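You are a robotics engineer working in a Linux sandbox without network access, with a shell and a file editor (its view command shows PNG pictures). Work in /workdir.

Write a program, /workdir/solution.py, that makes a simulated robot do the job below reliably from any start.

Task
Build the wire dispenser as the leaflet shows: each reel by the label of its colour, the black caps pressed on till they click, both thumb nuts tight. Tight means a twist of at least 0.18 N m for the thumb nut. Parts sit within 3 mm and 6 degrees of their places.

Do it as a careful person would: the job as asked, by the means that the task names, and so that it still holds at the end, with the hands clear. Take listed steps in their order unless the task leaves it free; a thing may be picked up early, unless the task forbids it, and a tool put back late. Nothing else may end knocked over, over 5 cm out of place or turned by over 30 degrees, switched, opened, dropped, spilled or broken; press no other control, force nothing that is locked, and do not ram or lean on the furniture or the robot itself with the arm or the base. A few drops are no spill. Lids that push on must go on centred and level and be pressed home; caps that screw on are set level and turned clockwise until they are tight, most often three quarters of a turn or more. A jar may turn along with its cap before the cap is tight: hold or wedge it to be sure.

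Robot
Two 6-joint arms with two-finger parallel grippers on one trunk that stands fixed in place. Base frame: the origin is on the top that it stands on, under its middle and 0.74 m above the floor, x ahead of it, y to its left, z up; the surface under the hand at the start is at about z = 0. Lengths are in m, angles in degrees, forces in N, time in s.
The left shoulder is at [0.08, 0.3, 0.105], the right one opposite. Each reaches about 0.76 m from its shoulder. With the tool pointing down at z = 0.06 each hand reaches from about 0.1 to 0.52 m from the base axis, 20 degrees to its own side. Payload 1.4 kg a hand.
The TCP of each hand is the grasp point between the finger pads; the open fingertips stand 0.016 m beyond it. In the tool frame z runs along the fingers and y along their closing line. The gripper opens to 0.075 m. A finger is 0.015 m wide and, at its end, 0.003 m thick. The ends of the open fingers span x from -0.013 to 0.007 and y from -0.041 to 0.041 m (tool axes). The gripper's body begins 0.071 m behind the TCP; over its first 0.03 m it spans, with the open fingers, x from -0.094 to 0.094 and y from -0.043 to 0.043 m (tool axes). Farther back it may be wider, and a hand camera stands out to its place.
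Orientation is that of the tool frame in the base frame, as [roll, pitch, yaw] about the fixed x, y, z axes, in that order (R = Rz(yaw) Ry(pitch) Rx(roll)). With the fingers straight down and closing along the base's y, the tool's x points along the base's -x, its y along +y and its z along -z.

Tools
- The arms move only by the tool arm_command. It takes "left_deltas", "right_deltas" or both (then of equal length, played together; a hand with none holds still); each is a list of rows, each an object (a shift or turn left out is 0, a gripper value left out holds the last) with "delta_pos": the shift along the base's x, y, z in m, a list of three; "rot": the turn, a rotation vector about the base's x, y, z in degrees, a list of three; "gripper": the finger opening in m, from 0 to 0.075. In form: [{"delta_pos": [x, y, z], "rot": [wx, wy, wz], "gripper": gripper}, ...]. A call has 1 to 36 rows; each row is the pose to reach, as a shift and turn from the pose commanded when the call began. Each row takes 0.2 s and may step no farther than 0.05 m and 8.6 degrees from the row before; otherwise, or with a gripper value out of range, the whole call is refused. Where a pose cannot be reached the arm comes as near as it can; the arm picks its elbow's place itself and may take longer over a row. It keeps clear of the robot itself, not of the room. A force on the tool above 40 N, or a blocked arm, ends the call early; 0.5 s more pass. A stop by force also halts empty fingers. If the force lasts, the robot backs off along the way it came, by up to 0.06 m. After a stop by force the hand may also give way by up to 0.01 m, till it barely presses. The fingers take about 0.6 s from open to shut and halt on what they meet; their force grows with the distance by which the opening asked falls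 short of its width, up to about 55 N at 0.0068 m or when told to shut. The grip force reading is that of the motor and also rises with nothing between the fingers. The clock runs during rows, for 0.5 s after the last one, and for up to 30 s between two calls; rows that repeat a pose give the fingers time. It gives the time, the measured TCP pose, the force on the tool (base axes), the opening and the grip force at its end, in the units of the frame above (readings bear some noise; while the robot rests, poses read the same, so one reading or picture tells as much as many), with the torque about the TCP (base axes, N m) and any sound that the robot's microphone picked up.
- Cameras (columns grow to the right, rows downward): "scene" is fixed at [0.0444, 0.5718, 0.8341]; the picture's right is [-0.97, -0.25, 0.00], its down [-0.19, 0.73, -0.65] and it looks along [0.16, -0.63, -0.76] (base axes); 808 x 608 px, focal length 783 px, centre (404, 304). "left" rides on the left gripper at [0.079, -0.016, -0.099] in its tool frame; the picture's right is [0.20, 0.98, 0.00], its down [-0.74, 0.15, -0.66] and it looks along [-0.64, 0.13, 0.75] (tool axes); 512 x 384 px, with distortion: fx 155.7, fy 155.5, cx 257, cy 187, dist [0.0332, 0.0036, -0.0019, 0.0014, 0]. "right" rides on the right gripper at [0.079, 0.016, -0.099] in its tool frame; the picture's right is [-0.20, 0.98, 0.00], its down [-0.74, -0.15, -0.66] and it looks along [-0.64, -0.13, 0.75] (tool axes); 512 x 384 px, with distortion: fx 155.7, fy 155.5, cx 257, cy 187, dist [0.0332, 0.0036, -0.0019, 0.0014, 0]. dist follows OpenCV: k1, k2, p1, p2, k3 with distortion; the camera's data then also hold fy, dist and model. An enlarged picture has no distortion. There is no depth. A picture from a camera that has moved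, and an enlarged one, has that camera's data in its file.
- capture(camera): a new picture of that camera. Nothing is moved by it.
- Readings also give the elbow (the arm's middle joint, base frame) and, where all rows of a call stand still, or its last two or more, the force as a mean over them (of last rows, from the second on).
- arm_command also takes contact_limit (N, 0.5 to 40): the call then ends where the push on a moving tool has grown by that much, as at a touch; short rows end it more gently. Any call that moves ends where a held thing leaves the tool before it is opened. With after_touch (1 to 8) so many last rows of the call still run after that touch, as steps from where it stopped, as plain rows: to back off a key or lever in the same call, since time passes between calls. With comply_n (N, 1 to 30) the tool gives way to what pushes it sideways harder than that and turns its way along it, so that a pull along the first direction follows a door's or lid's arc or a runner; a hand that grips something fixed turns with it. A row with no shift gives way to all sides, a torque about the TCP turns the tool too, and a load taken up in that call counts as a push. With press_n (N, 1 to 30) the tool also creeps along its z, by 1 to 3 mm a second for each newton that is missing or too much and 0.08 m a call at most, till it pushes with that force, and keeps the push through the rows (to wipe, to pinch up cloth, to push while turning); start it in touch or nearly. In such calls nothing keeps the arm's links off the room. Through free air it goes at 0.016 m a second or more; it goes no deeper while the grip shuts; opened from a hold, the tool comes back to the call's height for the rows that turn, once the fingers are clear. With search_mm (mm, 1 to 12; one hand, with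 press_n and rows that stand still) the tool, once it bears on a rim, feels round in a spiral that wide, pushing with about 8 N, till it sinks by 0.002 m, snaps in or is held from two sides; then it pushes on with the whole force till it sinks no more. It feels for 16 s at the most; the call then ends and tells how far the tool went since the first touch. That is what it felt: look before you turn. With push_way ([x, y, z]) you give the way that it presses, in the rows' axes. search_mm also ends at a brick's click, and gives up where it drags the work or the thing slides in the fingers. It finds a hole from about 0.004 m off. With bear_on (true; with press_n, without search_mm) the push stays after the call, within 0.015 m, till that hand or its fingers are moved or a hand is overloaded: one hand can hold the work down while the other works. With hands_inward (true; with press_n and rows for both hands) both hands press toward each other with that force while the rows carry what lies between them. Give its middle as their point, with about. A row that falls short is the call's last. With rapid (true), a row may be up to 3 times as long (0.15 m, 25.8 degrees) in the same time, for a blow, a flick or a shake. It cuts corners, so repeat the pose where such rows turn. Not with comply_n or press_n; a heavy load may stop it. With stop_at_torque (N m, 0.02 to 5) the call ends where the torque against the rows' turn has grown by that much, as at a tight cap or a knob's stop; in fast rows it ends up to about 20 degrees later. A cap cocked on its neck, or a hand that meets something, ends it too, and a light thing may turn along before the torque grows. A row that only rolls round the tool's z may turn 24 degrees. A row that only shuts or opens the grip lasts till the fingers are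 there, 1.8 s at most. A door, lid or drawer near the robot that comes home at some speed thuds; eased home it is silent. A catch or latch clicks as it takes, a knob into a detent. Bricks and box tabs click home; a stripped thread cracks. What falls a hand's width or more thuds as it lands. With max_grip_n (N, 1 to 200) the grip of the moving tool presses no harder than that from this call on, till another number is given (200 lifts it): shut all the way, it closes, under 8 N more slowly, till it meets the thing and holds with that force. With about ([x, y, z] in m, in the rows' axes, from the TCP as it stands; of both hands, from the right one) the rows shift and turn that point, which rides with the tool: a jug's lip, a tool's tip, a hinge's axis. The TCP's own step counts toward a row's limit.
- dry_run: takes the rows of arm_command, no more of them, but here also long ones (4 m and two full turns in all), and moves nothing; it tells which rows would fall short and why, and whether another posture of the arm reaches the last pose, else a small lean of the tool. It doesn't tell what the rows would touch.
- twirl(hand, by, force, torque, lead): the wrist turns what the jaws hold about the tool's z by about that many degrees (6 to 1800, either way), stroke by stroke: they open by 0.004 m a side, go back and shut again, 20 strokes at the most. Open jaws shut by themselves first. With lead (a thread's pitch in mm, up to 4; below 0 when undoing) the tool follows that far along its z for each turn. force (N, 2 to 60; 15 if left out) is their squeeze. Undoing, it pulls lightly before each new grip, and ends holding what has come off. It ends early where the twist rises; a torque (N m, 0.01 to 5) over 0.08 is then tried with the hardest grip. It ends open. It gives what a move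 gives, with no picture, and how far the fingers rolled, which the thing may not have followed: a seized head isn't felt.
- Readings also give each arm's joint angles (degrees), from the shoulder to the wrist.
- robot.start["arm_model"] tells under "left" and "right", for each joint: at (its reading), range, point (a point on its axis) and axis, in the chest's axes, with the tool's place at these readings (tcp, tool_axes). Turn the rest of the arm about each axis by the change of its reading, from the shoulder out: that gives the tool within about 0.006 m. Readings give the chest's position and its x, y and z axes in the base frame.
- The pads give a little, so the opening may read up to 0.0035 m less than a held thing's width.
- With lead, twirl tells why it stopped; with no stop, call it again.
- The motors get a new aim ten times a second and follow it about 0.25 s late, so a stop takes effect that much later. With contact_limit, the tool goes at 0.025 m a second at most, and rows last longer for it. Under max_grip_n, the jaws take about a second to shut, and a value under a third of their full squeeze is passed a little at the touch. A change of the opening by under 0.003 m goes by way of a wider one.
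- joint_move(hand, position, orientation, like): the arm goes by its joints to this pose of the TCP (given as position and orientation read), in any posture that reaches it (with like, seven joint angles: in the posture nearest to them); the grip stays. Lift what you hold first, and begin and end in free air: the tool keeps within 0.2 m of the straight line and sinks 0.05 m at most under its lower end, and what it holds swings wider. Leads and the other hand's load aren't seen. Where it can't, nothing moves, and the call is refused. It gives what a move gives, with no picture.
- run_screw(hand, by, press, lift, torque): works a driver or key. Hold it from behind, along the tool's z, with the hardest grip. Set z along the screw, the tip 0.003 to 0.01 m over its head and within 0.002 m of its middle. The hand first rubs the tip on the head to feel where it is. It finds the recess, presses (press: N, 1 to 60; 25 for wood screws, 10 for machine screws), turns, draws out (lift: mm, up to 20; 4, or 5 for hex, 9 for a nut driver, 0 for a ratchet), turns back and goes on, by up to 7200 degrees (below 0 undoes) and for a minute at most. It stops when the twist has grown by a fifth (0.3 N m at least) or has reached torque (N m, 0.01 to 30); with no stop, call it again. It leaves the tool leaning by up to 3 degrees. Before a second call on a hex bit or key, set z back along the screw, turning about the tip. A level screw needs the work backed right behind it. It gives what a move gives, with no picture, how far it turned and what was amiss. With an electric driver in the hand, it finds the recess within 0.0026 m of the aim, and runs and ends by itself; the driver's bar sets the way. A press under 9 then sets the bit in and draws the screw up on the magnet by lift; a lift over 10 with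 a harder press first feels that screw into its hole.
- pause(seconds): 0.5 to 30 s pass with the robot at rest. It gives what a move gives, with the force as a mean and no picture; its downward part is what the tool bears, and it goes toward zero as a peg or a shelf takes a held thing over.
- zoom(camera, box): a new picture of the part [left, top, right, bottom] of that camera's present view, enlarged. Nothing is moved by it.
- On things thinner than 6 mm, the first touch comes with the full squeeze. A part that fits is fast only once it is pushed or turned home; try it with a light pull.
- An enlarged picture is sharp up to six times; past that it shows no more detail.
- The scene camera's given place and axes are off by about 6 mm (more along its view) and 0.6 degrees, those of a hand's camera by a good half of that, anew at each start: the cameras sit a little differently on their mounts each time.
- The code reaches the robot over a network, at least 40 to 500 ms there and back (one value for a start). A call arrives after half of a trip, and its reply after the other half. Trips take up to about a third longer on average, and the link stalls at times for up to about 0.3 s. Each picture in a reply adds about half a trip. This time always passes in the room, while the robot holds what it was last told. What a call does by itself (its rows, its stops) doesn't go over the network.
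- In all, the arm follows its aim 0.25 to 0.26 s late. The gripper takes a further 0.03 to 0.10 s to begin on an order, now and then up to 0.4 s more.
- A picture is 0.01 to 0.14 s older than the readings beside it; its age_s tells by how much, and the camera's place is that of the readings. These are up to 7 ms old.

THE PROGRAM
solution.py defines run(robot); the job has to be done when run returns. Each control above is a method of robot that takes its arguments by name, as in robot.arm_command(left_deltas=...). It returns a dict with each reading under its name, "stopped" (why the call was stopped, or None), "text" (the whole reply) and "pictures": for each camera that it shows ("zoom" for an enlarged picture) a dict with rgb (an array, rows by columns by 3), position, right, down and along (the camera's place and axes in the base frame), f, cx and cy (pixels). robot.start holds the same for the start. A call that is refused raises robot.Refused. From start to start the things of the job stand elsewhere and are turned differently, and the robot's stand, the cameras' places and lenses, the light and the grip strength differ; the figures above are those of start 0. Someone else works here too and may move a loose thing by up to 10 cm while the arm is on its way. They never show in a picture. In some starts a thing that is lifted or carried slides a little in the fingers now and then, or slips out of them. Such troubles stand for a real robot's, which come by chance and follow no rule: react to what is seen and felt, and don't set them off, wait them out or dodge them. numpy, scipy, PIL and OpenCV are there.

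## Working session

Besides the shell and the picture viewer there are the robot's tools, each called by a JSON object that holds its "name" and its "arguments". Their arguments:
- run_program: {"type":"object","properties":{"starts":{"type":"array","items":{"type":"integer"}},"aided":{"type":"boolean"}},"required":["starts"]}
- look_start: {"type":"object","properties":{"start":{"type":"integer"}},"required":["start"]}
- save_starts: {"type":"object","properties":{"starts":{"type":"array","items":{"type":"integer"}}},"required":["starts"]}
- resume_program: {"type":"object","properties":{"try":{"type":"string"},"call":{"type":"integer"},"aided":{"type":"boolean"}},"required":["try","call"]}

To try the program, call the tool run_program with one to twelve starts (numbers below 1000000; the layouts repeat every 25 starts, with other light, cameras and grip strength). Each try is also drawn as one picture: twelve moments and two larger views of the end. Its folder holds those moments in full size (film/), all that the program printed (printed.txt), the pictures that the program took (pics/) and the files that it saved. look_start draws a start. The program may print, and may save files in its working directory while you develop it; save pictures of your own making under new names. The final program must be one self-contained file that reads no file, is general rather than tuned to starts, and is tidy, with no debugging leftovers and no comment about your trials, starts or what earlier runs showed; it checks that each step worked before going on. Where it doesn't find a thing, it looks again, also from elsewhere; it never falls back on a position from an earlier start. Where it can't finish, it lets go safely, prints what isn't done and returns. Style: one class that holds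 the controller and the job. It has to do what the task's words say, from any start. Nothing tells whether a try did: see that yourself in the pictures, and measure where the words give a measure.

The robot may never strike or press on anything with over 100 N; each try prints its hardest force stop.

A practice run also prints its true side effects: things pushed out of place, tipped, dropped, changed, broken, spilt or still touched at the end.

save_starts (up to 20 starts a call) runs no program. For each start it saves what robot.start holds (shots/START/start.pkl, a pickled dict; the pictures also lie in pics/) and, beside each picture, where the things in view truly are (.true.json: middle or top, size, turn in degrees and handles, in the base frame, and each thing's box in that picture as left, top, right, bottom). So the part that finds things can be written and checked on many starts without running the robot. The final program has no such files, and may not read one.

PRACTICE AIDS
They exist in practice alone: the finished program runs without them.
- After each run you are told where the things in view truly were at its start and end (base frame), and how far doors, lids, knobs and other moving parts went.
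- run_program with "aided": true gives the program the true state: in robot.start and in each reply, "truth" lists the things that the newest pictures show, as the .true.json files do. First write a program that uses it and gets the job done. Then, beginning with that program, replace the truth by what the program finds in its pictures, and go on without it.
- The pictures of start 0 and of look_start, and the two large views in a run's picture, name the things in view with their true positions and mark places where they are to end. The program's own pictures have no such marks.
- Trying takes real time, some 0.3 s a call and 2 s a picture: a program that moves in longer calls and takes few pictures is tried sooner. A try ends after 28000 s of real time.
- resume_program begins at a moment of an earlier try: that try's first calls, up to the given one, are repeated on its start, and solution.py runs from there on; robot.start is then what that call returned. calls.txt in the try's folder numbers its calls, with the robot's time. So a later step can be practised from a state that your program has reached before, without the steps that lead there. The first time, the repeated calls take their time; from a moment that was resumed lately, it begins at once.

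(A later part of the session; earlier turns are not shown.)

```bash
cd /workdir && cat src/c_parts.py src/d_robot.py
```

```text
# ---------------------------------------------------------------- finding the loose parts

def part_kind(name, profile, ring, shade, contrast, **more):
    """A part's frame lies in the middle of its underside.

    profile holds its corners (radius, height) in millimetres, shade the limits of its colour,
    and ring the radius of a circle that shows on its top.
    """
    profile = np.array(profile) / 1000
    fields = dict(opening=2 * profile[:, 0].max() + 0.011, length=0.0, rest=0.0, rough=0.0, tip_height=0.002, pad_x=-0.003, rings=[(0.0, 0.0)])
    return SimpleNamespace(name=name, profile=profile, radius=profile[:, 0].max(), height=profile[:, 1].max(),
                           ring=ring, shade=np.array(shade).T, contrast=contrast, **{**fields, **more})


BARE_TABLE = np.array([(-1.3, 0.6), (-0.11, 0.14), (-0.22, 0.2)]).T
ANY_WOOD = np.array([(-2.2, 0.6), (-0.11, 0.55), (-0.25, 0.28)]).T
WASHER = part_kind("felt washer", [(20, 0.5), (20, 7.5), (19.4, 8)], 0.00575,
                   [(-1.4, 0.1), (-0.42, -0.04), (0.24, 0.8)], (-1, 0, 1), tip_height=0.0015)
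CAP = part_kind("black cap", [(11, 0.1), (11, 12), (9, 16)], 0.009,
                [(-4, -0.45), (-0.45, 0.05), (0.12, 0.9)], (-1, 0, 0.7), tip_height=0.0035)
ROLLER = part_kind("nylon roller", [(12, 0.4), (12, 13.4), (11.4, 14)], 0.0033,
                   [(-0.35, 1.2), (-0.34, -0.02), (0.2, 0.7)], (-0.5, 0, 1))
NUT = part_kind("thumb nut", [(12.9, 5.1), (12.9, 12.9), (11.9, 14)], 0.0033,
                [(-1.2, 0.6), (-0.12, 0.3), (-3, -0.24)], (0.5, 0, -1), rough=0.0003, tip_height=0.003, pad_x=-0.001)
GUARD = part_kind("guard", [(17, 0.3), (17, 5.7), (16.7, 6)], 0.0035, [(-1.5, 0.2), (0.26, 0.9), (-3, -0.16)], (1, -0.5, -1),
                  length=0.156, rest=0.012, tip_height=0.0003, rings=[(0.062, 0.0), (-0.062, 0.0)])
REELS = {colour: part_kind(colour + " reel", [(28, 0.4), (28, 29.4), (27.4, 30)], 0.006, [(-2.5, 0.6), *shade], CONTRAST[colour])
         for colour, shade in (("blue", [(-2, -0.33), (0.75, 3)]), ("green", [(-2, -0.48), (-1, 0.45)]), ("red", [(0.52, 3), (0.05, 1)]))}

KINDS = [WASHER, *REELS.values(), CAP, ROLLER, GUARD, NUT]


def loose_part(kind, pose, score=1.0):
    return SimpleNamespace(kind=kind, pose=pose, score=score, failures=[])


def extent(kind):
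    """Half the part's length and half its width."""
    return np.array([max(kind.length / 2, kind.radius), kind.radius])


def covers(kind, pose, points, margin):
    """Which points lie over the part, or within the margin of it."""
    local = place(np.linalg.inv(pose), points)[..., :2]
    if kind.length:
        return (np.abs(local) < extent(kind) + margin).all(-1)
    return np.linalg.norm(local, axis=-1) < kind.radius + margin


def rim(kind, step):
    if kind.length:
        return rectangle((0, 0, 0), extent(kind), 2 * step)
    return circle((0, 0, 0), kind.radius, max(int(2 * np.pi * kind.radius / step), 16))


def likeness(limits, colours, table):
    """How well each colour lies within the limits of shade, from 0 to 1."""
    shade, softness = shades(colours, table), np.array([0.3, 0.1, 0.14])
    margin = np.minimum(shade - limits[0], limits[1] - shade) / softness
    return (np.clip(0.5 + margin, 0, 1).prod(-1) * np.isfinite(colours[..., 0])).astype(np.float32)


def spot_parts(view, table, kind, centre, half, floor, step=0.002):
    """Places where a silhouette of the part's shape and colour stands on the floor, best first."""
    pad = int((extent(kind)[0] + 0.012) / step)
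    grids = [ground_grid(centre, np.add(half, pad * step), floor + z, step) for z in (0, kind.profile[1, 1])]
    layers = [top_view(view, grid) for grid in grids]
    alike = [likeness(kind.shade, colours, table) for colours in layers]
    ground = BARE_TABLE if floor < BASE_TOP else ANY_WOOD
    bottom, top = ((1 - like) * (0.5 + 0.5 * likeness(ground, colours, table)) for like, colours in zip(alike, layers))
    spots = grids[0][pad:-pad, pad:-pad]
    away = spots[..., :2] - view.pose[:2, 3]

    def at(image, offset):
        row, column = pad + np.round(offset[:2] / step).astype(int)
        return image[row:row + spots.shape[0], column:column + spots.shape[1]]

    scores = []
    yaws = np.arange(0, 180, 3) if kind.length else [0]
    for yaw in yaws if alike[1].max() > 0.5 else []:
        points, outward = (v @ turn(UP * np.radians(yaw)).T for v in rim(kind, 0.006))
        total = 0
        for point, normal in zip(points, outward):
            inside = at(alike[1], point - 0.0025 * normal) + at(alike[1], point - 0.33 * kind.radius * normal)
            beyond = point + 0.003 * normal
            total += inside / 2 * np.where(away @ normal[:2] > 0, at(top, beyond), at(bottom, beyond))
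        scores.append(total / len(points))
    found, best = [], np.max(scores, 0) if scores else np.zeros((1, 1))
    while best.max() > 0.4 and len(found) < 6:
        cell = np.unravel_index(best.argmax(), best.shape)
        near = np.linalg.norm(spots - spots[cell], axis=-1) < max(1.8 * kind.radius, kind.length / 2)
        middle = spots[near & (best > best[cell] - 0.05)].mean(0)
        yaw = yaws[np.argmax([score[cell] for score in scores])]
        found.append(loose_part(kind, level_frame(middle, yaw), best[cell]))
        best[near] = 0
    return found


def part_outline(kind, pose, camera, hidden=None):
    """The part's silhouette and rings as the camera sees them, less what hidden(points) marks."""
    eye = place(np.linalg.inv(pose), camera)
    points, outward = rim(kind, 0.0015)
    corners = points[:, None] + (kind.profile[:, :1] - kind.radius) * outward[:, None] + kind.profile[:, 1:] * UP
    spread = ((corners - eye) * outward[:, None]).sum(-1) / (eye[2] - corners[..., 2])
    curves = [(corners[np.arange(len(points)), spread.argmax(1)], outward, kind.contrast)]
    curves += [(*circle((x, y, kind.height), kind.ring, max(int(kind.ring * 4000), 16)), (0, 0, 0)) for x, y in kind.rings]
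    shape = outline(*curves)
    keep = slice(None) if hidden is None else ~hidden(place(pose, shape.points))
    return SimpleNamespace(**{name: values[keep] for name, values in vars(shape).items()})


def fit_part(views, kind, guess, doubt, hidden=None, reach=0.003):
    """Fits a part's pose; the result's share tells how much of its outline is truly there."""
    pivot, step = place(guess, (0, 0, kind.height / 2)), np.zeros(6)
    for reaches_out in ((reach, reach, 0.6 * reach), (0.0012, 0.0008, 0.0008)):
        shape = part_outline(kind, nudged(guess, step, pivot), views[0].pose[:3, 3], hidden)
        fit = fit_outline(views, shape, guess, pivot, doubt, reaches_out, step, kind.rough)
        step = fit.step
    fit.share = fit.on_edge.mean()
    return fit

# ---------------------------------------------------------------- the controller and the job

MAP_STEP = 0.003
MAP = ground_grid((0.35, -0.05), (0.45, 0.75), 0, MAP_STEP)
TILES = [(x, y) for x in (0.17, 0.38, 0.59) for y in (-0.57, -0.34, -0.11, 0.12, 0.35)]
TILE_HALF = (0.11, 0.12)


class DispenserBuilder:
    """Drives the robot through the leaflet's steps.  A step that cannot be done raises RuntimeError."""

    def __init__(self, robot):
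        self.robot, self.reading = robot, robot.start
        self.arms = {hand: self.describe_arm(hand) for hand in HANDS}
        self.lenses = {name: make_view(picture, np.eye(4)) for name, picture in robot.start["pictures"].items()}
        self.scene_pose = picture_pose(robot.start["pictures"]["scene"])
        self.tables = {}                    # the table's colour in each camera
        self.base = self.base_guess = self.base_shape = None
        self.labels = tuple(REELS)          # the labels' colours from left to right, once they are read
        self.sightings = []                 # hand camera fits of the base, for calibration
        self.bare = np.zeros(MAP.shape[:2], bool)       # where bare table has been seen
        self.loose = []                     # parts believed to lie about
        self.decoys = []                    # places where a closer look showed no part
        self.fitted = []                    # parts that sit on the base
        self.held = None
        self.clicked = False                # whether the present part has been heard to snap on

    # ------------------------------------------------------------ readings and motion

    def describe_arm(self, hand):
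        model, chest = self.robot.start["arm_model"][hand], np.array(self.robot.start["chest position"])
        axes = np.array(model["axis"])[JOINTS]
        home = frame(model["tcp"] + chest, Rotation.from_matrix(np.array(model["tool_axes"]).T).as_matrix())
        mount = np.linalg.inv(home) @ picture_pose(self.robot.start["pictures"][hand])
        return SimpleNamespace(
            axes=axes / np.linalg.norm(axes, axis=1, keepdims=True), points=np.array(model["point"])[JOINTS] + chest,
            home_angles=np.radians(model["at"])[JOINTS], home_pose=home, limits=np.radians(model["range"])[JOINTS],
            given_mount=mount, mount=mount, mount_error=np.zeros(6), offsets=np.zeros(6), tips=None, parked=False)

    def call(self, control, **arguments):
        reply = getattr(self.robot, control)(**arguments)
        if "left_position" in reply:
            self.reading = reply
        self.clicked |= "snap" in (reply.get("heard") or "")
        return reply

    def read_pose(self, hand):
        rotation = Rotation.from_euler("xyz", self.reading[hand + "_orientation"], degrees=True)
        return frame(self.reading[hand + "_position"], rotation.as_matrix())

    def true_angles(self, hand, pose=None):
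        """Calibrated joint angles.  They come from the pose, which is read more finely than they are."""
        arm, coarse = self.arms[hand], np.radians(self.reading[hand + "_joint angles"])[JOINTS]
        angles = inverse(arm, self.read_pose(hand) if pose is None else pose, coarse)
        return (coarse if angles is None else angles) + arm.offsets

    def tool(self, hand):
        return forward(self.arms[hand], self.true_angles(hand))[0]

    def opening(self, hand):
        return self.reading[hand + "_width"]

    def path_through(self, hand, poses, stride):
        """Poses, as the arm reads them, that lead through true poses and never dip below a straight line."""
        arm, angles = self.arms[hand], self.true_angles(hand)
        path = [forward(arm, angles - arm.offsets)[0]]
        for pose in poses:
            here, goal = forward(arm, angles)[0], inverse(arm, pose)
            if goal is None:
                raise RuntimeError(f"the {hand} arm cannot reach {pose[:3, 3].round(3)}")
            straight, count = pose[:3, 3] - here[:3, 3], 1
            while True:
                steps = [path[-1]]
                for share in np.arange(1, count + 1) / count:
                    between = angles + share * (goal - angles)
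                    error = here[:3, 3] + share * straight - forward(arm, between)[0][:3, 3]
                    error = error if np.linalg.norm(straight) < 0.13 else UP * max(error[2], 0)
                    steps.append(frame(error) @ forward(arm, between - arm.offsets)[0])
                excess = max(max(np.linalg.norm((b - a)[:3, 3]) / stride, angle_between(a, b) / 8) for a, b in zip(steps, steps[1:]))
                if excess <= 1 and (count > 1 or np.abs(goal - angles).max() < 0.5):
                    break
                count = int(count * max(excess, 1)) + 1
            path, angles = path + steps[1:], goal
        return path

    def move(self, hand, *poses, opening=None, stride=0.04, exact=False, **options):
        """Moves through the poses.

        An exact move ends with every joint turning its usual way, so that friction holds the
        tool back by the same amount each time and drops out of the next move.
        """
        arm = self.arms[hand]
        arm.parked = False
        goal = inverse(arm, poses[-1])
        if exact and goal is not None:
            poses = (*poses[:-1], *(forward(arm, goal + share * WIND_UP)[0] for share in (1, 1, 0.6, 0.3, 0.1, 0)))
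        path = self.path_through(hand, poses, stride)
        path += path[-1:] * 3                   # gives the soft joints time to arrive
        for first in range(0, len(path) - 1, 36):
            rows = rows_along(path[first:first + 37])
            if opening is not None:
                rows[0]["gripper"] = float(opening)
            reply = self.call("arm_command", **{hand + "_deltas": rows}, **options)
            if reply["stopped"] or "out of reach" in reply["text"]:
                break
        return reply

    def shift(self, hand, offset, **options):
        return self.move(hand, frame(offset) @ self.tool(hand), **options)

    def miss(self, hand, pose):
        """Where the fingertips are, from where the pose puts them."""
        return place(self.tool(hand), FINGERTIP) - place(pose, FINGERTIP)

    def settle(self, hand, pose, tolerance, tries=3):
        """Comes down on a pose in free air; tells whether the fingertips ended near it."""
        for _ in range(tries):
            self.move(hand, pose, stride=0.02, exact=True)
            trace("    settle", (self.miss(hand, pose) * 1000).round(1))
            if np.linalg.norm(self.miss(hand, pose) * [1, 1, 0.5]) < tolerance:
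                break
        return np.linalg.norm(self.miss(hand, pose)) < 0.004

    def grip(self, hand, opening, force=GRIP_FORCE):
        return self.call("arm_command", **{hand + "_deltas": [{"gripper": float(opening)}]}, max_grip_n=force)

    def overhead(self, hand, pose, height, farthest=1.0):
        """The pose with its fingertips at this height at least, changed so that the arm takes it with ease."""
        arm = self.arms[hand]
        distance = distance_of(arm, pose[:3, 3])
        pose = raised(outwards(arm, pose, np.clip(distance, 0.24, farthest) - distance), max(height - place(pose, FINGERTIP)[2], 0))
        while distance_of(arm, pose[:3, 3]) > 0.3 and not reaches(arm, pose):
            pose = outwards(arm, pose, -0.008)
        return forward(arm, within_limits(arm, inverse(arm, pose)))[0]

    def travel(self, hand, pose, opening=None, height=0.09):
        """Goes up, across and down to the pose, with the other arm out of the way."""
        self.park(HANDS[1 - HANDS.index(hand)])
        self.swing(hand, pose, opening, height)

    def swing(self, hand, pose, opening, height):
        for _ in range(2):
            here = self.tool(hand)
            way = [self.overhead(hand, end, height) for end in (here, pose)]
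            if np.linalg.norm(here[:2, 3] - pose[:2, 3]) > 0.1:
                way[1:1] = [self.overhead(hand, end, height, 0.4) for end in (here, pose)]
            self.move(hand, *way, pose, opening=opening, exact=True)
            if np.linalg.norm(self.miss(hand, pose)) < 0.02 or self.lost_grip():
                break

    def park(self, hand):
        arm = self.arms[hand]
        if not arm.parked:
            heading = 110.0 * np.sign(arm.points[0, 1])
            spot = place(level_frame(arm.points[0] * [1, 1, 0], heading), (0.35, 0, 0.15))
            self.swing(hand, frame(spot, tool_rotation(heading, 10)), None, 0.11)
            arm.parked = True

    # ------------------------------------------------------------ looking

    def look(self, camera, points=None):
        """A view with the camera's true pose; enlarged around the points, if any are given."""
        if points is None:
            picture = self.call("capture", camera=camera)["pictures"][camera]
        else:
            lens = self.lenses[camera]
            lens.pose = self.camera_pose(camera)
            size, pixels = np.array(lens.rgb.shape[1::-1]), project(lens, np.asarray(points).reshape(-1, 3))
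            low, high = np.clip(pixels.min(0), 0, size), np.clip(pixels.max(0), 0, size)
            half = size / 2 * np.clip(((high - low) / size).max(), 1 / 6, 0.95)
            middle = np.clip((low + high) / 2, half, size - half)
            box = np.r_[middle - half, middle + half].round().astype(int).tolist()
            picture = self.call("zoom", camera=camera, box=box)["pictures"]["zoom"]
        view = make_view(picture, self.camera_pose(camera, picture))
        if camera in HANDS:
            view.angles = self.true_angles(camera, self.pictured_pose(camera, picture)) - self.arms[camera].offsets
        if self.tables.get(camera) is None and points is None:
            self.tables[camera] = table_colour(top_view(view, ground_grid((0.3, view.pose[1, 3] * (camera in HANDS)), (0.2, 0.35), 0, 0.005)))
        return view

    def pictured_pose(self, hand, picture):
        return picture_pose(picture) @ np.linalg.inv(self.arms[hand].given_mount)

    def camera_pose(self, camera, picture=None):
        if camera not in HANDS:
            return self.scene_pose
        arm = self.arms[camera]
        return forward(arm, self.true_angles(camera, picture and self.pictured_pose(camera, picture)))[0] @ arm.mount

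    def look_over(self, point):
        """Brings the nearer hand's camera high over a point of the table; returns that hand."""
        hand = min(HANDS, key=lambda name: abs(distance_of(self.arms[name], point) - 0.3))
        arm = self.arms[hand]
        distance, azimuth = distance_of(arm, point), azimuth_of(arm, point)
        pose = frame(np.r_[point[:2], 0.14], tool_rotation(azimuth, np.interp(distance, (0.3, 0.6), (4, 25))))
        self.travel(hand, self.overhead(hand, pose, 0.12, 0.38), FULL_OPENING)
        return hand

    # ------------------------------------------------------------ the base and calibration

    def find_base(self):
        """Finds the base and the order of its labels; returns the scene camera's view of it, if it has one."""
        orders = list(itertools.permutations(REELS))
        for point in (None, (0.3, -0.2), (0.3, 0.1), (0.3, -0.4)):
            camera = "scene" if point is None else self.look_over(np.array(point))
            view = self.look(camera)
            if self.tables[camera] is None:
                continue
            _, pose, self.labels = match_labels(view, self.tables[camera], (0.38, -0.05), (0.15, 0.4), range(-30, 31, 5), orders)
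            self.base_shape = base_outline(self.labels)
            view = self.look(camera, box_corners(pose, np.add(BASE_HALF, 0.02), 0))
            fit = fit_outline([view], self.base_shape, pose, pose[:3, 3], [0.01] * 3 + [0.04, 0.04, 0.1], (0.005, 0.003, 0.002, 0.001, 0.001))
            trace("base", camera, self.labels, fit.on_edge.sum(), fit.pose[:3, 3], yaw_of(fit.pose))
            if fit.on_edge.mean() > 0.45:
                self.base = self.base_guess = level_frame(np.r_[fit.pose[:2, 3], BASE_TOP], yaw_of(fit.pose))
                return np.linalg.inv(fit.pose) @ view.pose if camera == "scene" else None
        raise RuntimeError("the dispenser's base was not found")

    def sight_base(self, hand, views, rough=False):
        """The fit of the base to these views of one moment, or None if they show too little of it."""
        pivot = place(views[0].pose @ np.linalg.inv(self.arms[hand].mount), FINGERTIP)
        if rough:
            yaws = yaw_of(self.base) + np.arange(-8, 9, 2)
            guess = match_labels(views[0], self.tables[hand], self.base[:3, 3], (0.04, 0.04), yaws, [self.labels])[1]
            fit = fit_outline(views, self.base_shape, guess, guess[:3, 3], [0.01] * 3 + [0.06] * 3, (0.008, 0.008, 0.005, 0.003, 0.002, 0.001))
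            fit = fit_outline(views, self.base_shape, fit.pose, pivot, [0.01] * 3 + [0.06] * 3, (0.003, 0.002, 0.001, 0.001))
        else:
            fit = fit_outline(views, self.base_shape, self.base, pivot, [0.002] * 3 + [0.006] * 3, (0.003, 0.003, 0.002, 0.001, 0.001))
        spread = np.sqrt(np.diag(fit.covariance))
        trace("sight", hand, fit.on_edge.sum(), fit.on_edge[-112:].sum(), (spread * 1000).round(2), (fit.step[:3] * 1000).round(1), np.degrees(fit.step[3:]).round(2))
        return fit if fit.on_edge.sum() > (130 if rough else 50) and spread[:3].max() < 0.003 else None

    def solve_calibration(self):
        """Fits the base's pose, the joints' offsets and the cameras' mounts to all that was seen."""
        doubt = np.r_[0.015, 0.015, 0.0005, 0.03, np.tile([0.03] * 6 + [0.005] * 6, 2)]
        for _ in range(4):
            origin = self.base[:3, 3]
            state = np.concatenate([origin - self.base_guess[:3, 3], [np.radians(yaw_of(self.base) - yaw_of(self.base_guess))]]
                                   + [np.r_[arm.offsets, arm.mount_error] for arm in self.arms.values()])
            information, pull = np.diag(doubt ** -2), -state / doubt ** 2
            for first, (hand, arm) in zip((4, 16), self.arms.items()):
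                for sighting in (sighting for sighting in self.sightings if sighting.hand == hand):
                    tool, axes, points = forward(arm, sighting.angles + arm.offsets)
                    tip, gap = place(tool, FINGERTIP), self.base @ sighting.camera @ np.linalg.inv(tool @ arm.mount)
                    error = np.r_[place(gap, tip) - tip, turn_vector(gap[:3, :3])]
                    jacobian = np.zeros((6, len(state)))
                    jacobian[:3, :3], jacobian[:, 3] = -np.eye(3), -np.r_[np.cross(UP, tip - origin), UP]
                    jacobian[:, first:first + 12] = np.c_[joint_twists(axes, points, tip), np.kron(np.eye(2), tool[:3, :3])]
                    weight = sighting.weight / max(1.0, np.sqrt(error @ sighting.weight @ error) / 4)
                    information += jacobian.T @ weight @ jacobian
                    pull += jacobian.T @ weight @ error
                if arm.tips is not None:
                    shift = np.arange(first + 6, first + 9)
                    information[shift, shift] += 0.0003 ** -2
                    pull[shift] += (FINGERTIP - place(arm.mount, arm.tips)) / 0.0003 ** 2
            step = np.linalg.solve(information, pull)
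            self.base = nudged(self.base, np.r_[step[:3], UP * step[3]], origin)
            for arm, change in zip(self.arms.values(), step[4:].reshape(2, 12)):
                arm.offsets, arm.mount_error = arm.offsets + change[:6], arm.mount_error + change[6:]
                arm.mount = nudged(arm.mount, change[6:], FINGERTIP)

    def calibration_poses(self, hand):
        """Varied poses from which the hand camera sees the whole base."""
        arm, middle, poses = self.arms[hand], self.base[:3, 3], []
        for back, side, swing, lean in ((0.06, 0, 0, 5), (0.02, 0.06, -50, 10), (0.02, -0.06, 50, 10), (0.04, 0, 0, 24),
                                        (0.14, 0, 0, -3), (0.07, -0.09, 65, 0), (0.07, 0.09, -65, 0)):
            heading = azimuth_of(arm, middle)
            spot = place(level_frame(middle * [1, 1, 0], heading), (-back, side, 0.12))
            poses.append(self.overhead(hand, frame(spot, tool_rotation(heading + swing, lean)), 0.1))
        return [pose for pose in poses if reaches(arm, pose)]

    def calibrate(self, hand):
        """Learns where the arm and its fingers truly are by looking at the base from several sides."""
        arm, fingers, seen = self.arms[hand], [], 0
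        self.park(HANDS[1 - HANDS.index(hand)])
        for number, pose in enumerate(self.calibration_poses(hand)):
            if number:
                self.move(hand, pose)
            else:
                self.travel(hand, pose, FULL_OPENING)
            wide = self.look(hand)
            views = [self.look(hand, box_corners(self.base, np.add(BASE_HALF, 0.01), 0)), wide]
            fit = self.sight_base(hand, views, rough=True) if self.tables[hand] is not None else None
            if fit is not None:
                seen += 1
                self.sightings.append(SimpleNamespace(
                    hand=hand, angles=wide.angles, camera=np.linalg.inv(fit.pose) @ views[0].pose, wide=wide,
                    weight=np.linalg.inv(fit.covariance + np.diag([0.0005] * 3 + [0.002] * 3) ** 2)))
            if arm.tips is None:
                view = make_view(self.call("zoom", camera=hand, box=[176, 130, 336, 250])["pictures"]["zoom"], arm.given_mount)
                fingers.append(view.rgb)
                view.rgb = np.max(fingers, 0)       # the fingers stay dark while the background changes
                arm.tips = find_fingertips(view, self.opening(hand)) if len(fingers) > 2 else None
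            self.solve_calibration()
        trace("calibrated", hand, np.degrees(arm.offsets).round(2), (arm.mount_error * 1000).round(1), arm.tips is not None and ((place(arm.mount, arm.tips) - FINGERTIP) * 1000).round(1), self.base[:3, 3].round(4), yaw_of(self.base))
        if arm.tips is None or seen < 3:
            raise RuntimeError(f"the {hand} arm could not be calibrated")

    def get_bearings(self):
        """Ties both arms and all cameras to the dispenser's base, and maps the table."""
        for hand in HANDS:
            self.park(hand)
        scene_from_base = self.find_base()
        for hand in HANDS:
            self.calibrate(hand)
        if scene_from_base is not None:
            self.scene_pose = self.base @ scene_from_base
        for sighting in self.sightings:
            sighting.wide.pose = self.base @ sighting.camera
            self.note_bare_table(sighting.hand, sighting.wide)
        self.survey()
```

```bash
cd /workdir && sed -n 1,260p src/e_job.py
```

```text
    # ------------------------------------------------------------ the map of the table

    def note_bare_table(self, camera, view):
        eye = view.pose[:3, 3]
        steep = np.linalg.norm(MAP[..., :2] - eye[:2], axis=-1) < 1.7 * eye[2]
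        bare = (likeness(BARE_TABLE, top_view(view, MAP), self.tables[camera]) > 0.6) & steep
        self.bare |= cv2.morphologyEx(bare.astype(np.uint8), cv2.MORPH_OPEN, np.ones((3, 3))) > 0

    def over_base(self, points, margin=0.0):
        return (np.abs(place(np.linalg.inv(self.base), points)[..., :2]) < np.add(BASE_HALF, margin)).all(-1)

    def heights(self, ignored=None):
        """How high things may stand on each cell of the map, leaving out one part."""
        heights = np.where(self.bare, 0.0, 0.03)
        rise = np.zeros(MAP.shape[1])
        for row in np.flatnonzero(MAP[:, 0, 0] > self.base[0, 3] + 0.135):      # a leaflet leans there
            rise = np.where(self.bare[row], 0, rise + 1.9 * MAP_STEP)
            heights[row] = np.maximum(heights[row], np.minimum(rise, 0.25))
        heights[self.over_base(MAP, 0.003)] = self.base[2, 3]
        for points, radius, top in ((SPINDLES, 0.006, SPINDLE_TOP), (PINS, 0.004, PIN_TOP), (STUDS, 0.008, COLLAR_TOP), (STUDS, 0.004, STUD_TOP)):
            for point in place(self.base, [(x, y, top) for x, y in points]):
                heights[np.linalg.norm(MAP[..., :2] - point[:2], axis=-1) < radius] = point[2]
        for part in self.fitted + [part for part in self.loose if part.score > 0.75 and part is not ignored]:
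            inside = covers(part.kind, part.pose, MAP, 0.001)
            heights[inside] = np.maximum(heights[inside], part.pose[2, 3] + part.kind.height)
        if ignored is not None:
            heights[covers(ignored.kind, ignored.pose, MAP, 0.008) & ~self.over_base(MAP)] = 0
        return heights.astype(np.float32)

    def crowding(self, ignored=None):
        """A function that tells how badly points of the hand would run into things, or graze them."""
        heights = self.heights(ignored)
        layers = [(weight, cv2.dilate(heights, cv2.getStructuringElement(cv2.MORPH_ELLIPSE, (size, size))))
                  for weight, size in ((60, 3), (6, 7), (2, 11))]

        def cost(points):
            cells = np.clip(np.round((points - MAP[0, 0])[:, :2] / MAP_STEP), 0, np.subtract(heights.shape, 1)).astype(int)
            return sum(weight * np.linalg.norm(np.clip(layer[cells[:, 0], cells[:, 1]] - points[:, 2], 0, 0.015)) for weight, layer in layers)

        return cost

    def spot(self, camera, view, kind, centre, half):
        """The parts of one kind that a view shows loose, on the table or dropped on the base."""
        found = []
        for floor in {0.0, kind.rest, BASE_TOP}:
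            for part in spot_parts(view, self.tables[camera], kind, centre, half, floor, 0.003 if kind.length else 0.002):
                where = part.pose[:3, 3]
                in_place = any(done.kind is kind and covers(kind, done.pose, where, 0.02) for done in self.fitted)
                if self.over_base(where) == (floor == BASE_TOP) and not in_place:
                    found.append(part)
        return sorted(found, key=lambda part: -part.score)

    def remember(self, parts):
        for part in parts:
            twins = [known for known in self.loose if known.kind is part.kind and covers(part.kind, known.pose, part.pose[:3, 3], 0.005)]
            if all(part.score > twin.score for twin in twins):
                self.loose = [known for known in self.loose if not any(known is twin for twin in twins)] + [part]

    def forget(self, part):
        self.loose = [known for known in self.loose if known is not part]

    def scan_tile(self, camera, tile, kinds):
        view = self.look(camera, box_corners(frame((*tile, 0)), np.add(TILE_HALF, max(extent(kind)[0] for kind in kinds) + 0.005), 0.03))
        self.note_bare_table(camera, view)
        for kind in kinds:
            parts = self.spot(camera, view, kind, tile, TILE_HALF)
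            for part in parts:
                part.score -= 0.2 * sum(decoy.kind is kind and covers(kind, decoy.pose, part.pose[:3, 3], 0.005) for decoy in self.decoys)
            self.remember(parts)

    def survey(self):
        """Lists the loose parts afresh with the scene camera."""
        for hand in HANDS:
            self.park(hand)
        self.loose = []
        if self.tables["scene"] is not None:
            for tile in TILES:
                self.scan_tile("scene", tile, KINDS)
        trace("survey", *[f"\n   {kind.name}: " + " ".join(f"{p.score:.2f}@{p.pose[0, 3]:.3f},{p.pose[1, 3]:.3f}" for p in sorted(self.loose, key=lambda p: -p.score) if p.kind is kind and p.score > 0.55) for kind in KINDS])

    def search(self, kind):
        """Looks ever more widely for a kind of part; after each look it yields the score that will then do."""
        yield 0.78
        for least in (0.62, 0.5):
            self.survey()
            yield least
            for tile in sorted(TILES, key=lambda tile: self.bare[(np.abs(MAP[..., :2] - tile) < TILE_HALF).all(-1)].mean() + (tile[0] > 0.5)):
                self.scan_tile(self.look_over(np.array(tile)), tile, [kind])
                yield least

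    def likeliest(self, kind, least):
        parts = [part for part in self.loose if part.kind is kind and part.score > least]
        return [part for part in parts if part.score > min(max(other.score for other in parts) - 0.1, 0.78)]

    # ------------------------------------------------------------ planning

    def grasps_at(self, kind, pose, opening, crowding):
        """Ways to have a part between the fingers at this pose, each with a cost; reach is not checked."""
        points, grasps = hand_points(opening), []
        for hand, lean in itertools.product(HANDS, LEANS):
            if distance_of(self.arms[hand], pose[:3, 3]) > 0.52 + 0.004 * lean:
                continue
            azimuth = azimuth_of(self.arms[hand], pose[:3, 3])
            for swing in wrapped(yaw_of(pose) + np.array([0, 180]) - azimuth) if kind.length else np.arange(-105, 106, 15):
                tool = grasp_pose(kind, pose[:3, 3], azimuth + swing, lean)
                cost = crowding(place(tool, points)) + ((lean - 8) / 50) ** 2 + (swing / 220) ** 2
                grasps.append(SimpleNamespace(hand=hand, lean=lean, swing=swing, heading=azimuth + swing, pose=tool, cost=cost))
        return sorted(grasps, key=lambda grasp: grasp.cost)

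    def placings(self, step):
        """For each hand and lean that can do a step, the best way to hold the part on its seat."""
        best, kind, seat = {}, step.kind, self.base @ step.seat
        for grasp in self.grasps_at(kind, seat, 2 * kind.radius + 0.004, self.crowding()):
            arm, poses = self.arms[grasp.hand], [raised(grasp.pose, up) for up in (step.rise + 0.018, 0)]
            if kind is NUT:
                poses += swept(grasp.pose, seat[:3, 3], -2 * STROKE, 6)
            suits = -20 <= grasp.lean <= 36 if kind is not NUT else grasp.swing == STROKE and abs(grasp.lean) <= 20
            if suits and (grasp.hand, grasp.lean) not in best and all(
                    reaches(arm, outwards(arm, pose, 0.006)) and clearance(arm, pose, kind.opening) > 0.012 for pose in poses):
                best[grasp.hand, grasp.lean] = grasp
        if not best:
            raise RuntimeError(f"the place of the {kind.name} is out of reach")
        least = min(grasp.cost for grasp in best.values())
        return {key: grasp for key, grasp in best.items() if grasp.cost < least + 0.6}

    def approach(self, hand, kind, pose):
        """Where the hand looks at a part from, and where it then starts down on it."""
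        arm, low = self.arms[hand], raised(pose, kind.height - kind.tip_height + 0.005)
        highs = [outwards(arm, raised(low, 0.036 - min(kind.height, 0.02)), out / 100) for out in (0, 1, -1, 2, -2, 3, -3, 4, 6)]
        return next((high for high in highs if clearance(arm, raised(high, 0.006), kind.opening) > 0.012), highs[-1]), low

    def plan_grasp(self, part, placings):
        """The best grasp that the robot can take; one that needs setting the part down again costs more."""
        kind, best, least = part.kind, None, min(placing.cost for placing in placings.values())
        grasps = self.grasps_at(kind, part.pose, kind.opening, self.crowding(part))
        for grasp in grasps:
            placing = placings.get((grasp.hand, grasp.lean))
            grasp.cost += 0.8 if placing is None else placing.cost - least
            grasp.cost += 0.3 * sum(failed.hand == grasp.hand and abs(wrapped(failed.heading - grasp.heading, 180)) < 25 for failed in part.failures)
        for grasp in sorted(grasps, key=lambda grasp: grasp.cost):
            if best is not None and grasp.cost > best.cost:
                break
            arm = self.arms[grasp.hand]
            room = min(clearance(arm, raised(grasp.pose, up), kind.opening) for up in (0, kind.height + 0.008))
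            if room > -0.008 and reaches(arm, self.approach(grasp.hand, kind, grasp.pose)[0]):
                grasp.cost += 130 * max(0.014 - room, 0)
                best = grasp if best is None or grasp.cost < best.cost else best
        return best

    # ------------------------------------------------------------ picking up and setting down

    def measure_loose(self, hand, part):
        """Fits a loose part in a close view and updates its pose; tells whether it is really there."""
        kind = part.kind
        view = self.look(hand, box_corners(part.pose, extent(kind) + 0.008, kind.height))
        doubt = [0.005, 0.005, 0.008 if kind.length else 0.002, 1e-4, 1e-4, 0.05 if kind.length else 1e-4]
        fit = fit_part([view], kind, part.pose, doubt)
        trace("loose", kind.name, round(fit.share, 2), (fit.pose[:3, 3] * 1000).round(1), (fit.step[:3] * 1000).round(1), round(yaw_of(fit.pose), 1))
        if fit.share > 0.55:
            part.pose, part.score = fit.pose, 1.0
        return fit.share > 0.55

    def relocate(self, hand, part):
        """Finds the part under the hand camera, where it was or nearby; tells whether that worked."""
        view, where = self.look(hand), part.pose[:3, 3]
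        self.note_bare_table(hand, view)
        others = [known for known in self.loose if known.kind is part.kind and known is not part and known.score > 0.78]
        seen = self.spot(hand, view, part.kind, where, (0.11, 0.11))
        seen = [new for new in seen if not any(covers(part.kind, other.pose, new.pose[:3, 3], 0.003) for other in others)]
        for new in sorted(seen, key=lambda new: 2 * min(np.linalg.norm(new.pose[:2, 3] - where[:2]), 0.05) - new.score)[:2]:
            if self.measure_loose(hand, new):
                part.pose, part.score = new.pose, new.score
                return True
        return False

    def pick_up(self, parts, placings):
        """One try at picking up one of these parts, first of all one that lies on the base."""
        plans = [(part, self.plan_grasp(part, placings)) for part in parts]
        part, grasp = min(plans, key=lambda plan: np.inf if plan[1] is None else plan[1].cost - 9 * self.over_base(plan[0].pose[:3, 3]))
        for _ in range(3):
            if grasp is None:
                break
            trace("pick", part.kind.name, part.pose[:3, 3].round(3), grasp.hand, round(grasp.heading), grasp.lean, round(grasp.cost, 2), "direct" if (grasp.hand, grasp.lean) in placings else "relay")
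            expected = part.pose
            self.travel(grasp.hand, self.approach(grasp.hand, part.kind, grasp.pose)[0], part.kind.opening)
            if not self.relocate(grasp.hand, part):
                break
            earlier, grasp = grasp, self.plan_grasp(part, placings)
            if grasp is not None and grasp.hand == earlier.hand and np.linalg.norm(part.pose[:2, 3] - expected[:2, 3]) < 0.03:
                return self.take(part, grasp)
        self.forget(part)
        self.decoys.append(part)

    def take(self, part, grasp):
        kind, hand = part.kind, grasp.hand
        high, low = self.approach(hand, kind, grasp.pose)
        self.move(hand, *([high] if angle_between(self.tool(hand), low) > 6 else []), low, stride=0.02, exact=True)
        if self.measure_loose(hand, part) and self.close_on(part, grasp):
            self.forget(part)
        else:
            part.failures.append(grasp)
        self.move(hand, low, high, stride=0.015)

    def close_on(self, part, grasp):
        """Lowers the open fingers round a part and shuts them; tells whether it is now self.held."""
        kind, hand = part.kind, grasp.hand
        heading = grasp.heading + (wrapped(yaw_of(part.pose) - grasp.heading, 180) if kind.length else 0)
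        pose = grasp_pose(kind, part.pose[:3, 3], heading, grasp.lean)
        if self.settle(hand, self.approach(hand, kind, pose)[1], 0.001, 2):
            for _ in range(3):
                self.move(hand, pose, stride=0.008)
                trace("    down", (self.miss(hand, pose) * 1000).round(1))
                if not 0.001 < self.miss(hand, pose)[2] < 0.005:
                    break
        if np.all(np.abs(self.miss(hand, pose)) < [0.004, 0.004, 0.003]):
            grip = np.linalg.inv(self.tool(hand)) @ level_frame(part.pose[:3, 3], heading)
            self.held = SimpleNamespace(kind=kind, hand=hand, lean=grasp.lean, grip=frame((0, -grip[1, 3], 0)) @ grip)
            self.grip(hand, 0)
        trace("take", round(grasp.heading), grasp.lean, self.opening(hand), self.reading[hand + "_ft_force"])
        if self.lost_grip():
            self.held = None
            self.grip(hand, kind.opening)
        return self.held is not None

    def lost_grip(self):
        held = self.held
        return held is not None and not -0.005 < self.opening(held.hand) - 2 * held.kind.radius < 0.0015

    def let_go(self, lift):
        """Opens the fingers a little and draws them up off the part."""
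        held, self.held = self.held, None
        self.grip(held.hand, 2 * held.kind.radius + 0.006)
        pose = raised(self.tool(held.hand), lift)
        self.move(held.hand, pose if reaches(self.arms[held.hand], pose) else self.overhead(held.hand, pose, 0), stride=0.012)

    def set_aside(self, hands):
        """Sets the held part on free table, if it can where one of these hands reaches it with ease."""
        held, kind, arm = self.held, self.held.kind, self.arms[self.held.hand]
        crowding = self.crowding()
        room = cv2.distanceTransform((self.heights() == 0).astype(np.uint8), cv2.DIST_L2, 5)[::6, ::6].ravel() * MAP_STEP - extent(kind)[0]
        spots = MAP[::6, ::6].reshape(-1, 3)
        strain = np.min([np.abs(distance_of(self.arms[hand], spots) - 0.31) for hand in hands], 0)
        cost = 4 * np.maximum(strain - 0.05, 0) - 12 * np.minimum(room, 0.045) + 0.3 * np.linalg.norm(spots - self.tool(held.hand)[:3, 3], axis=1)
        usable = (room > 0.012) & (spots[:, 0] > 0.13) & (spots[:, 0] < 0.45) & (np.abs(spots[:, 1]) < 0.55) & (distance_of(arm, spots) > 0.2)
        for spot in spots[usable][np.argsort(cost[usable])]:
            for swing in (0, -40, 40):
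                rotation = tool_rotation(azimuth_of(arm, spot) + swing, held.lean)
                pose = frame(spot - rotation @ held.grip[:3, 3], rotation)
                free = all(clearance(arm, raised(pose, up), kind.opening) > 0.015 for up in (0, 0.04))
                if free and crowding(place(pose, hand_points(kind.opening))) < 0.1:
                    trace("aside", spot.round(3), swing)
                    self.travel(held.hand, raised(pose, 0.02))
                    return self.set_down(spot, rotation)
        raise RuntimeError(f"there is no room to set the {kind.name} down")

    def set_down(self, spot, rotation):
        held = self.held
        if not self.lost_grip():
            self.measure_held()
            self.move(held.hand, frame(spot + UP * 0.005 - rotation @ held.grip[:3, 3], rotation), stride=0.008)
```

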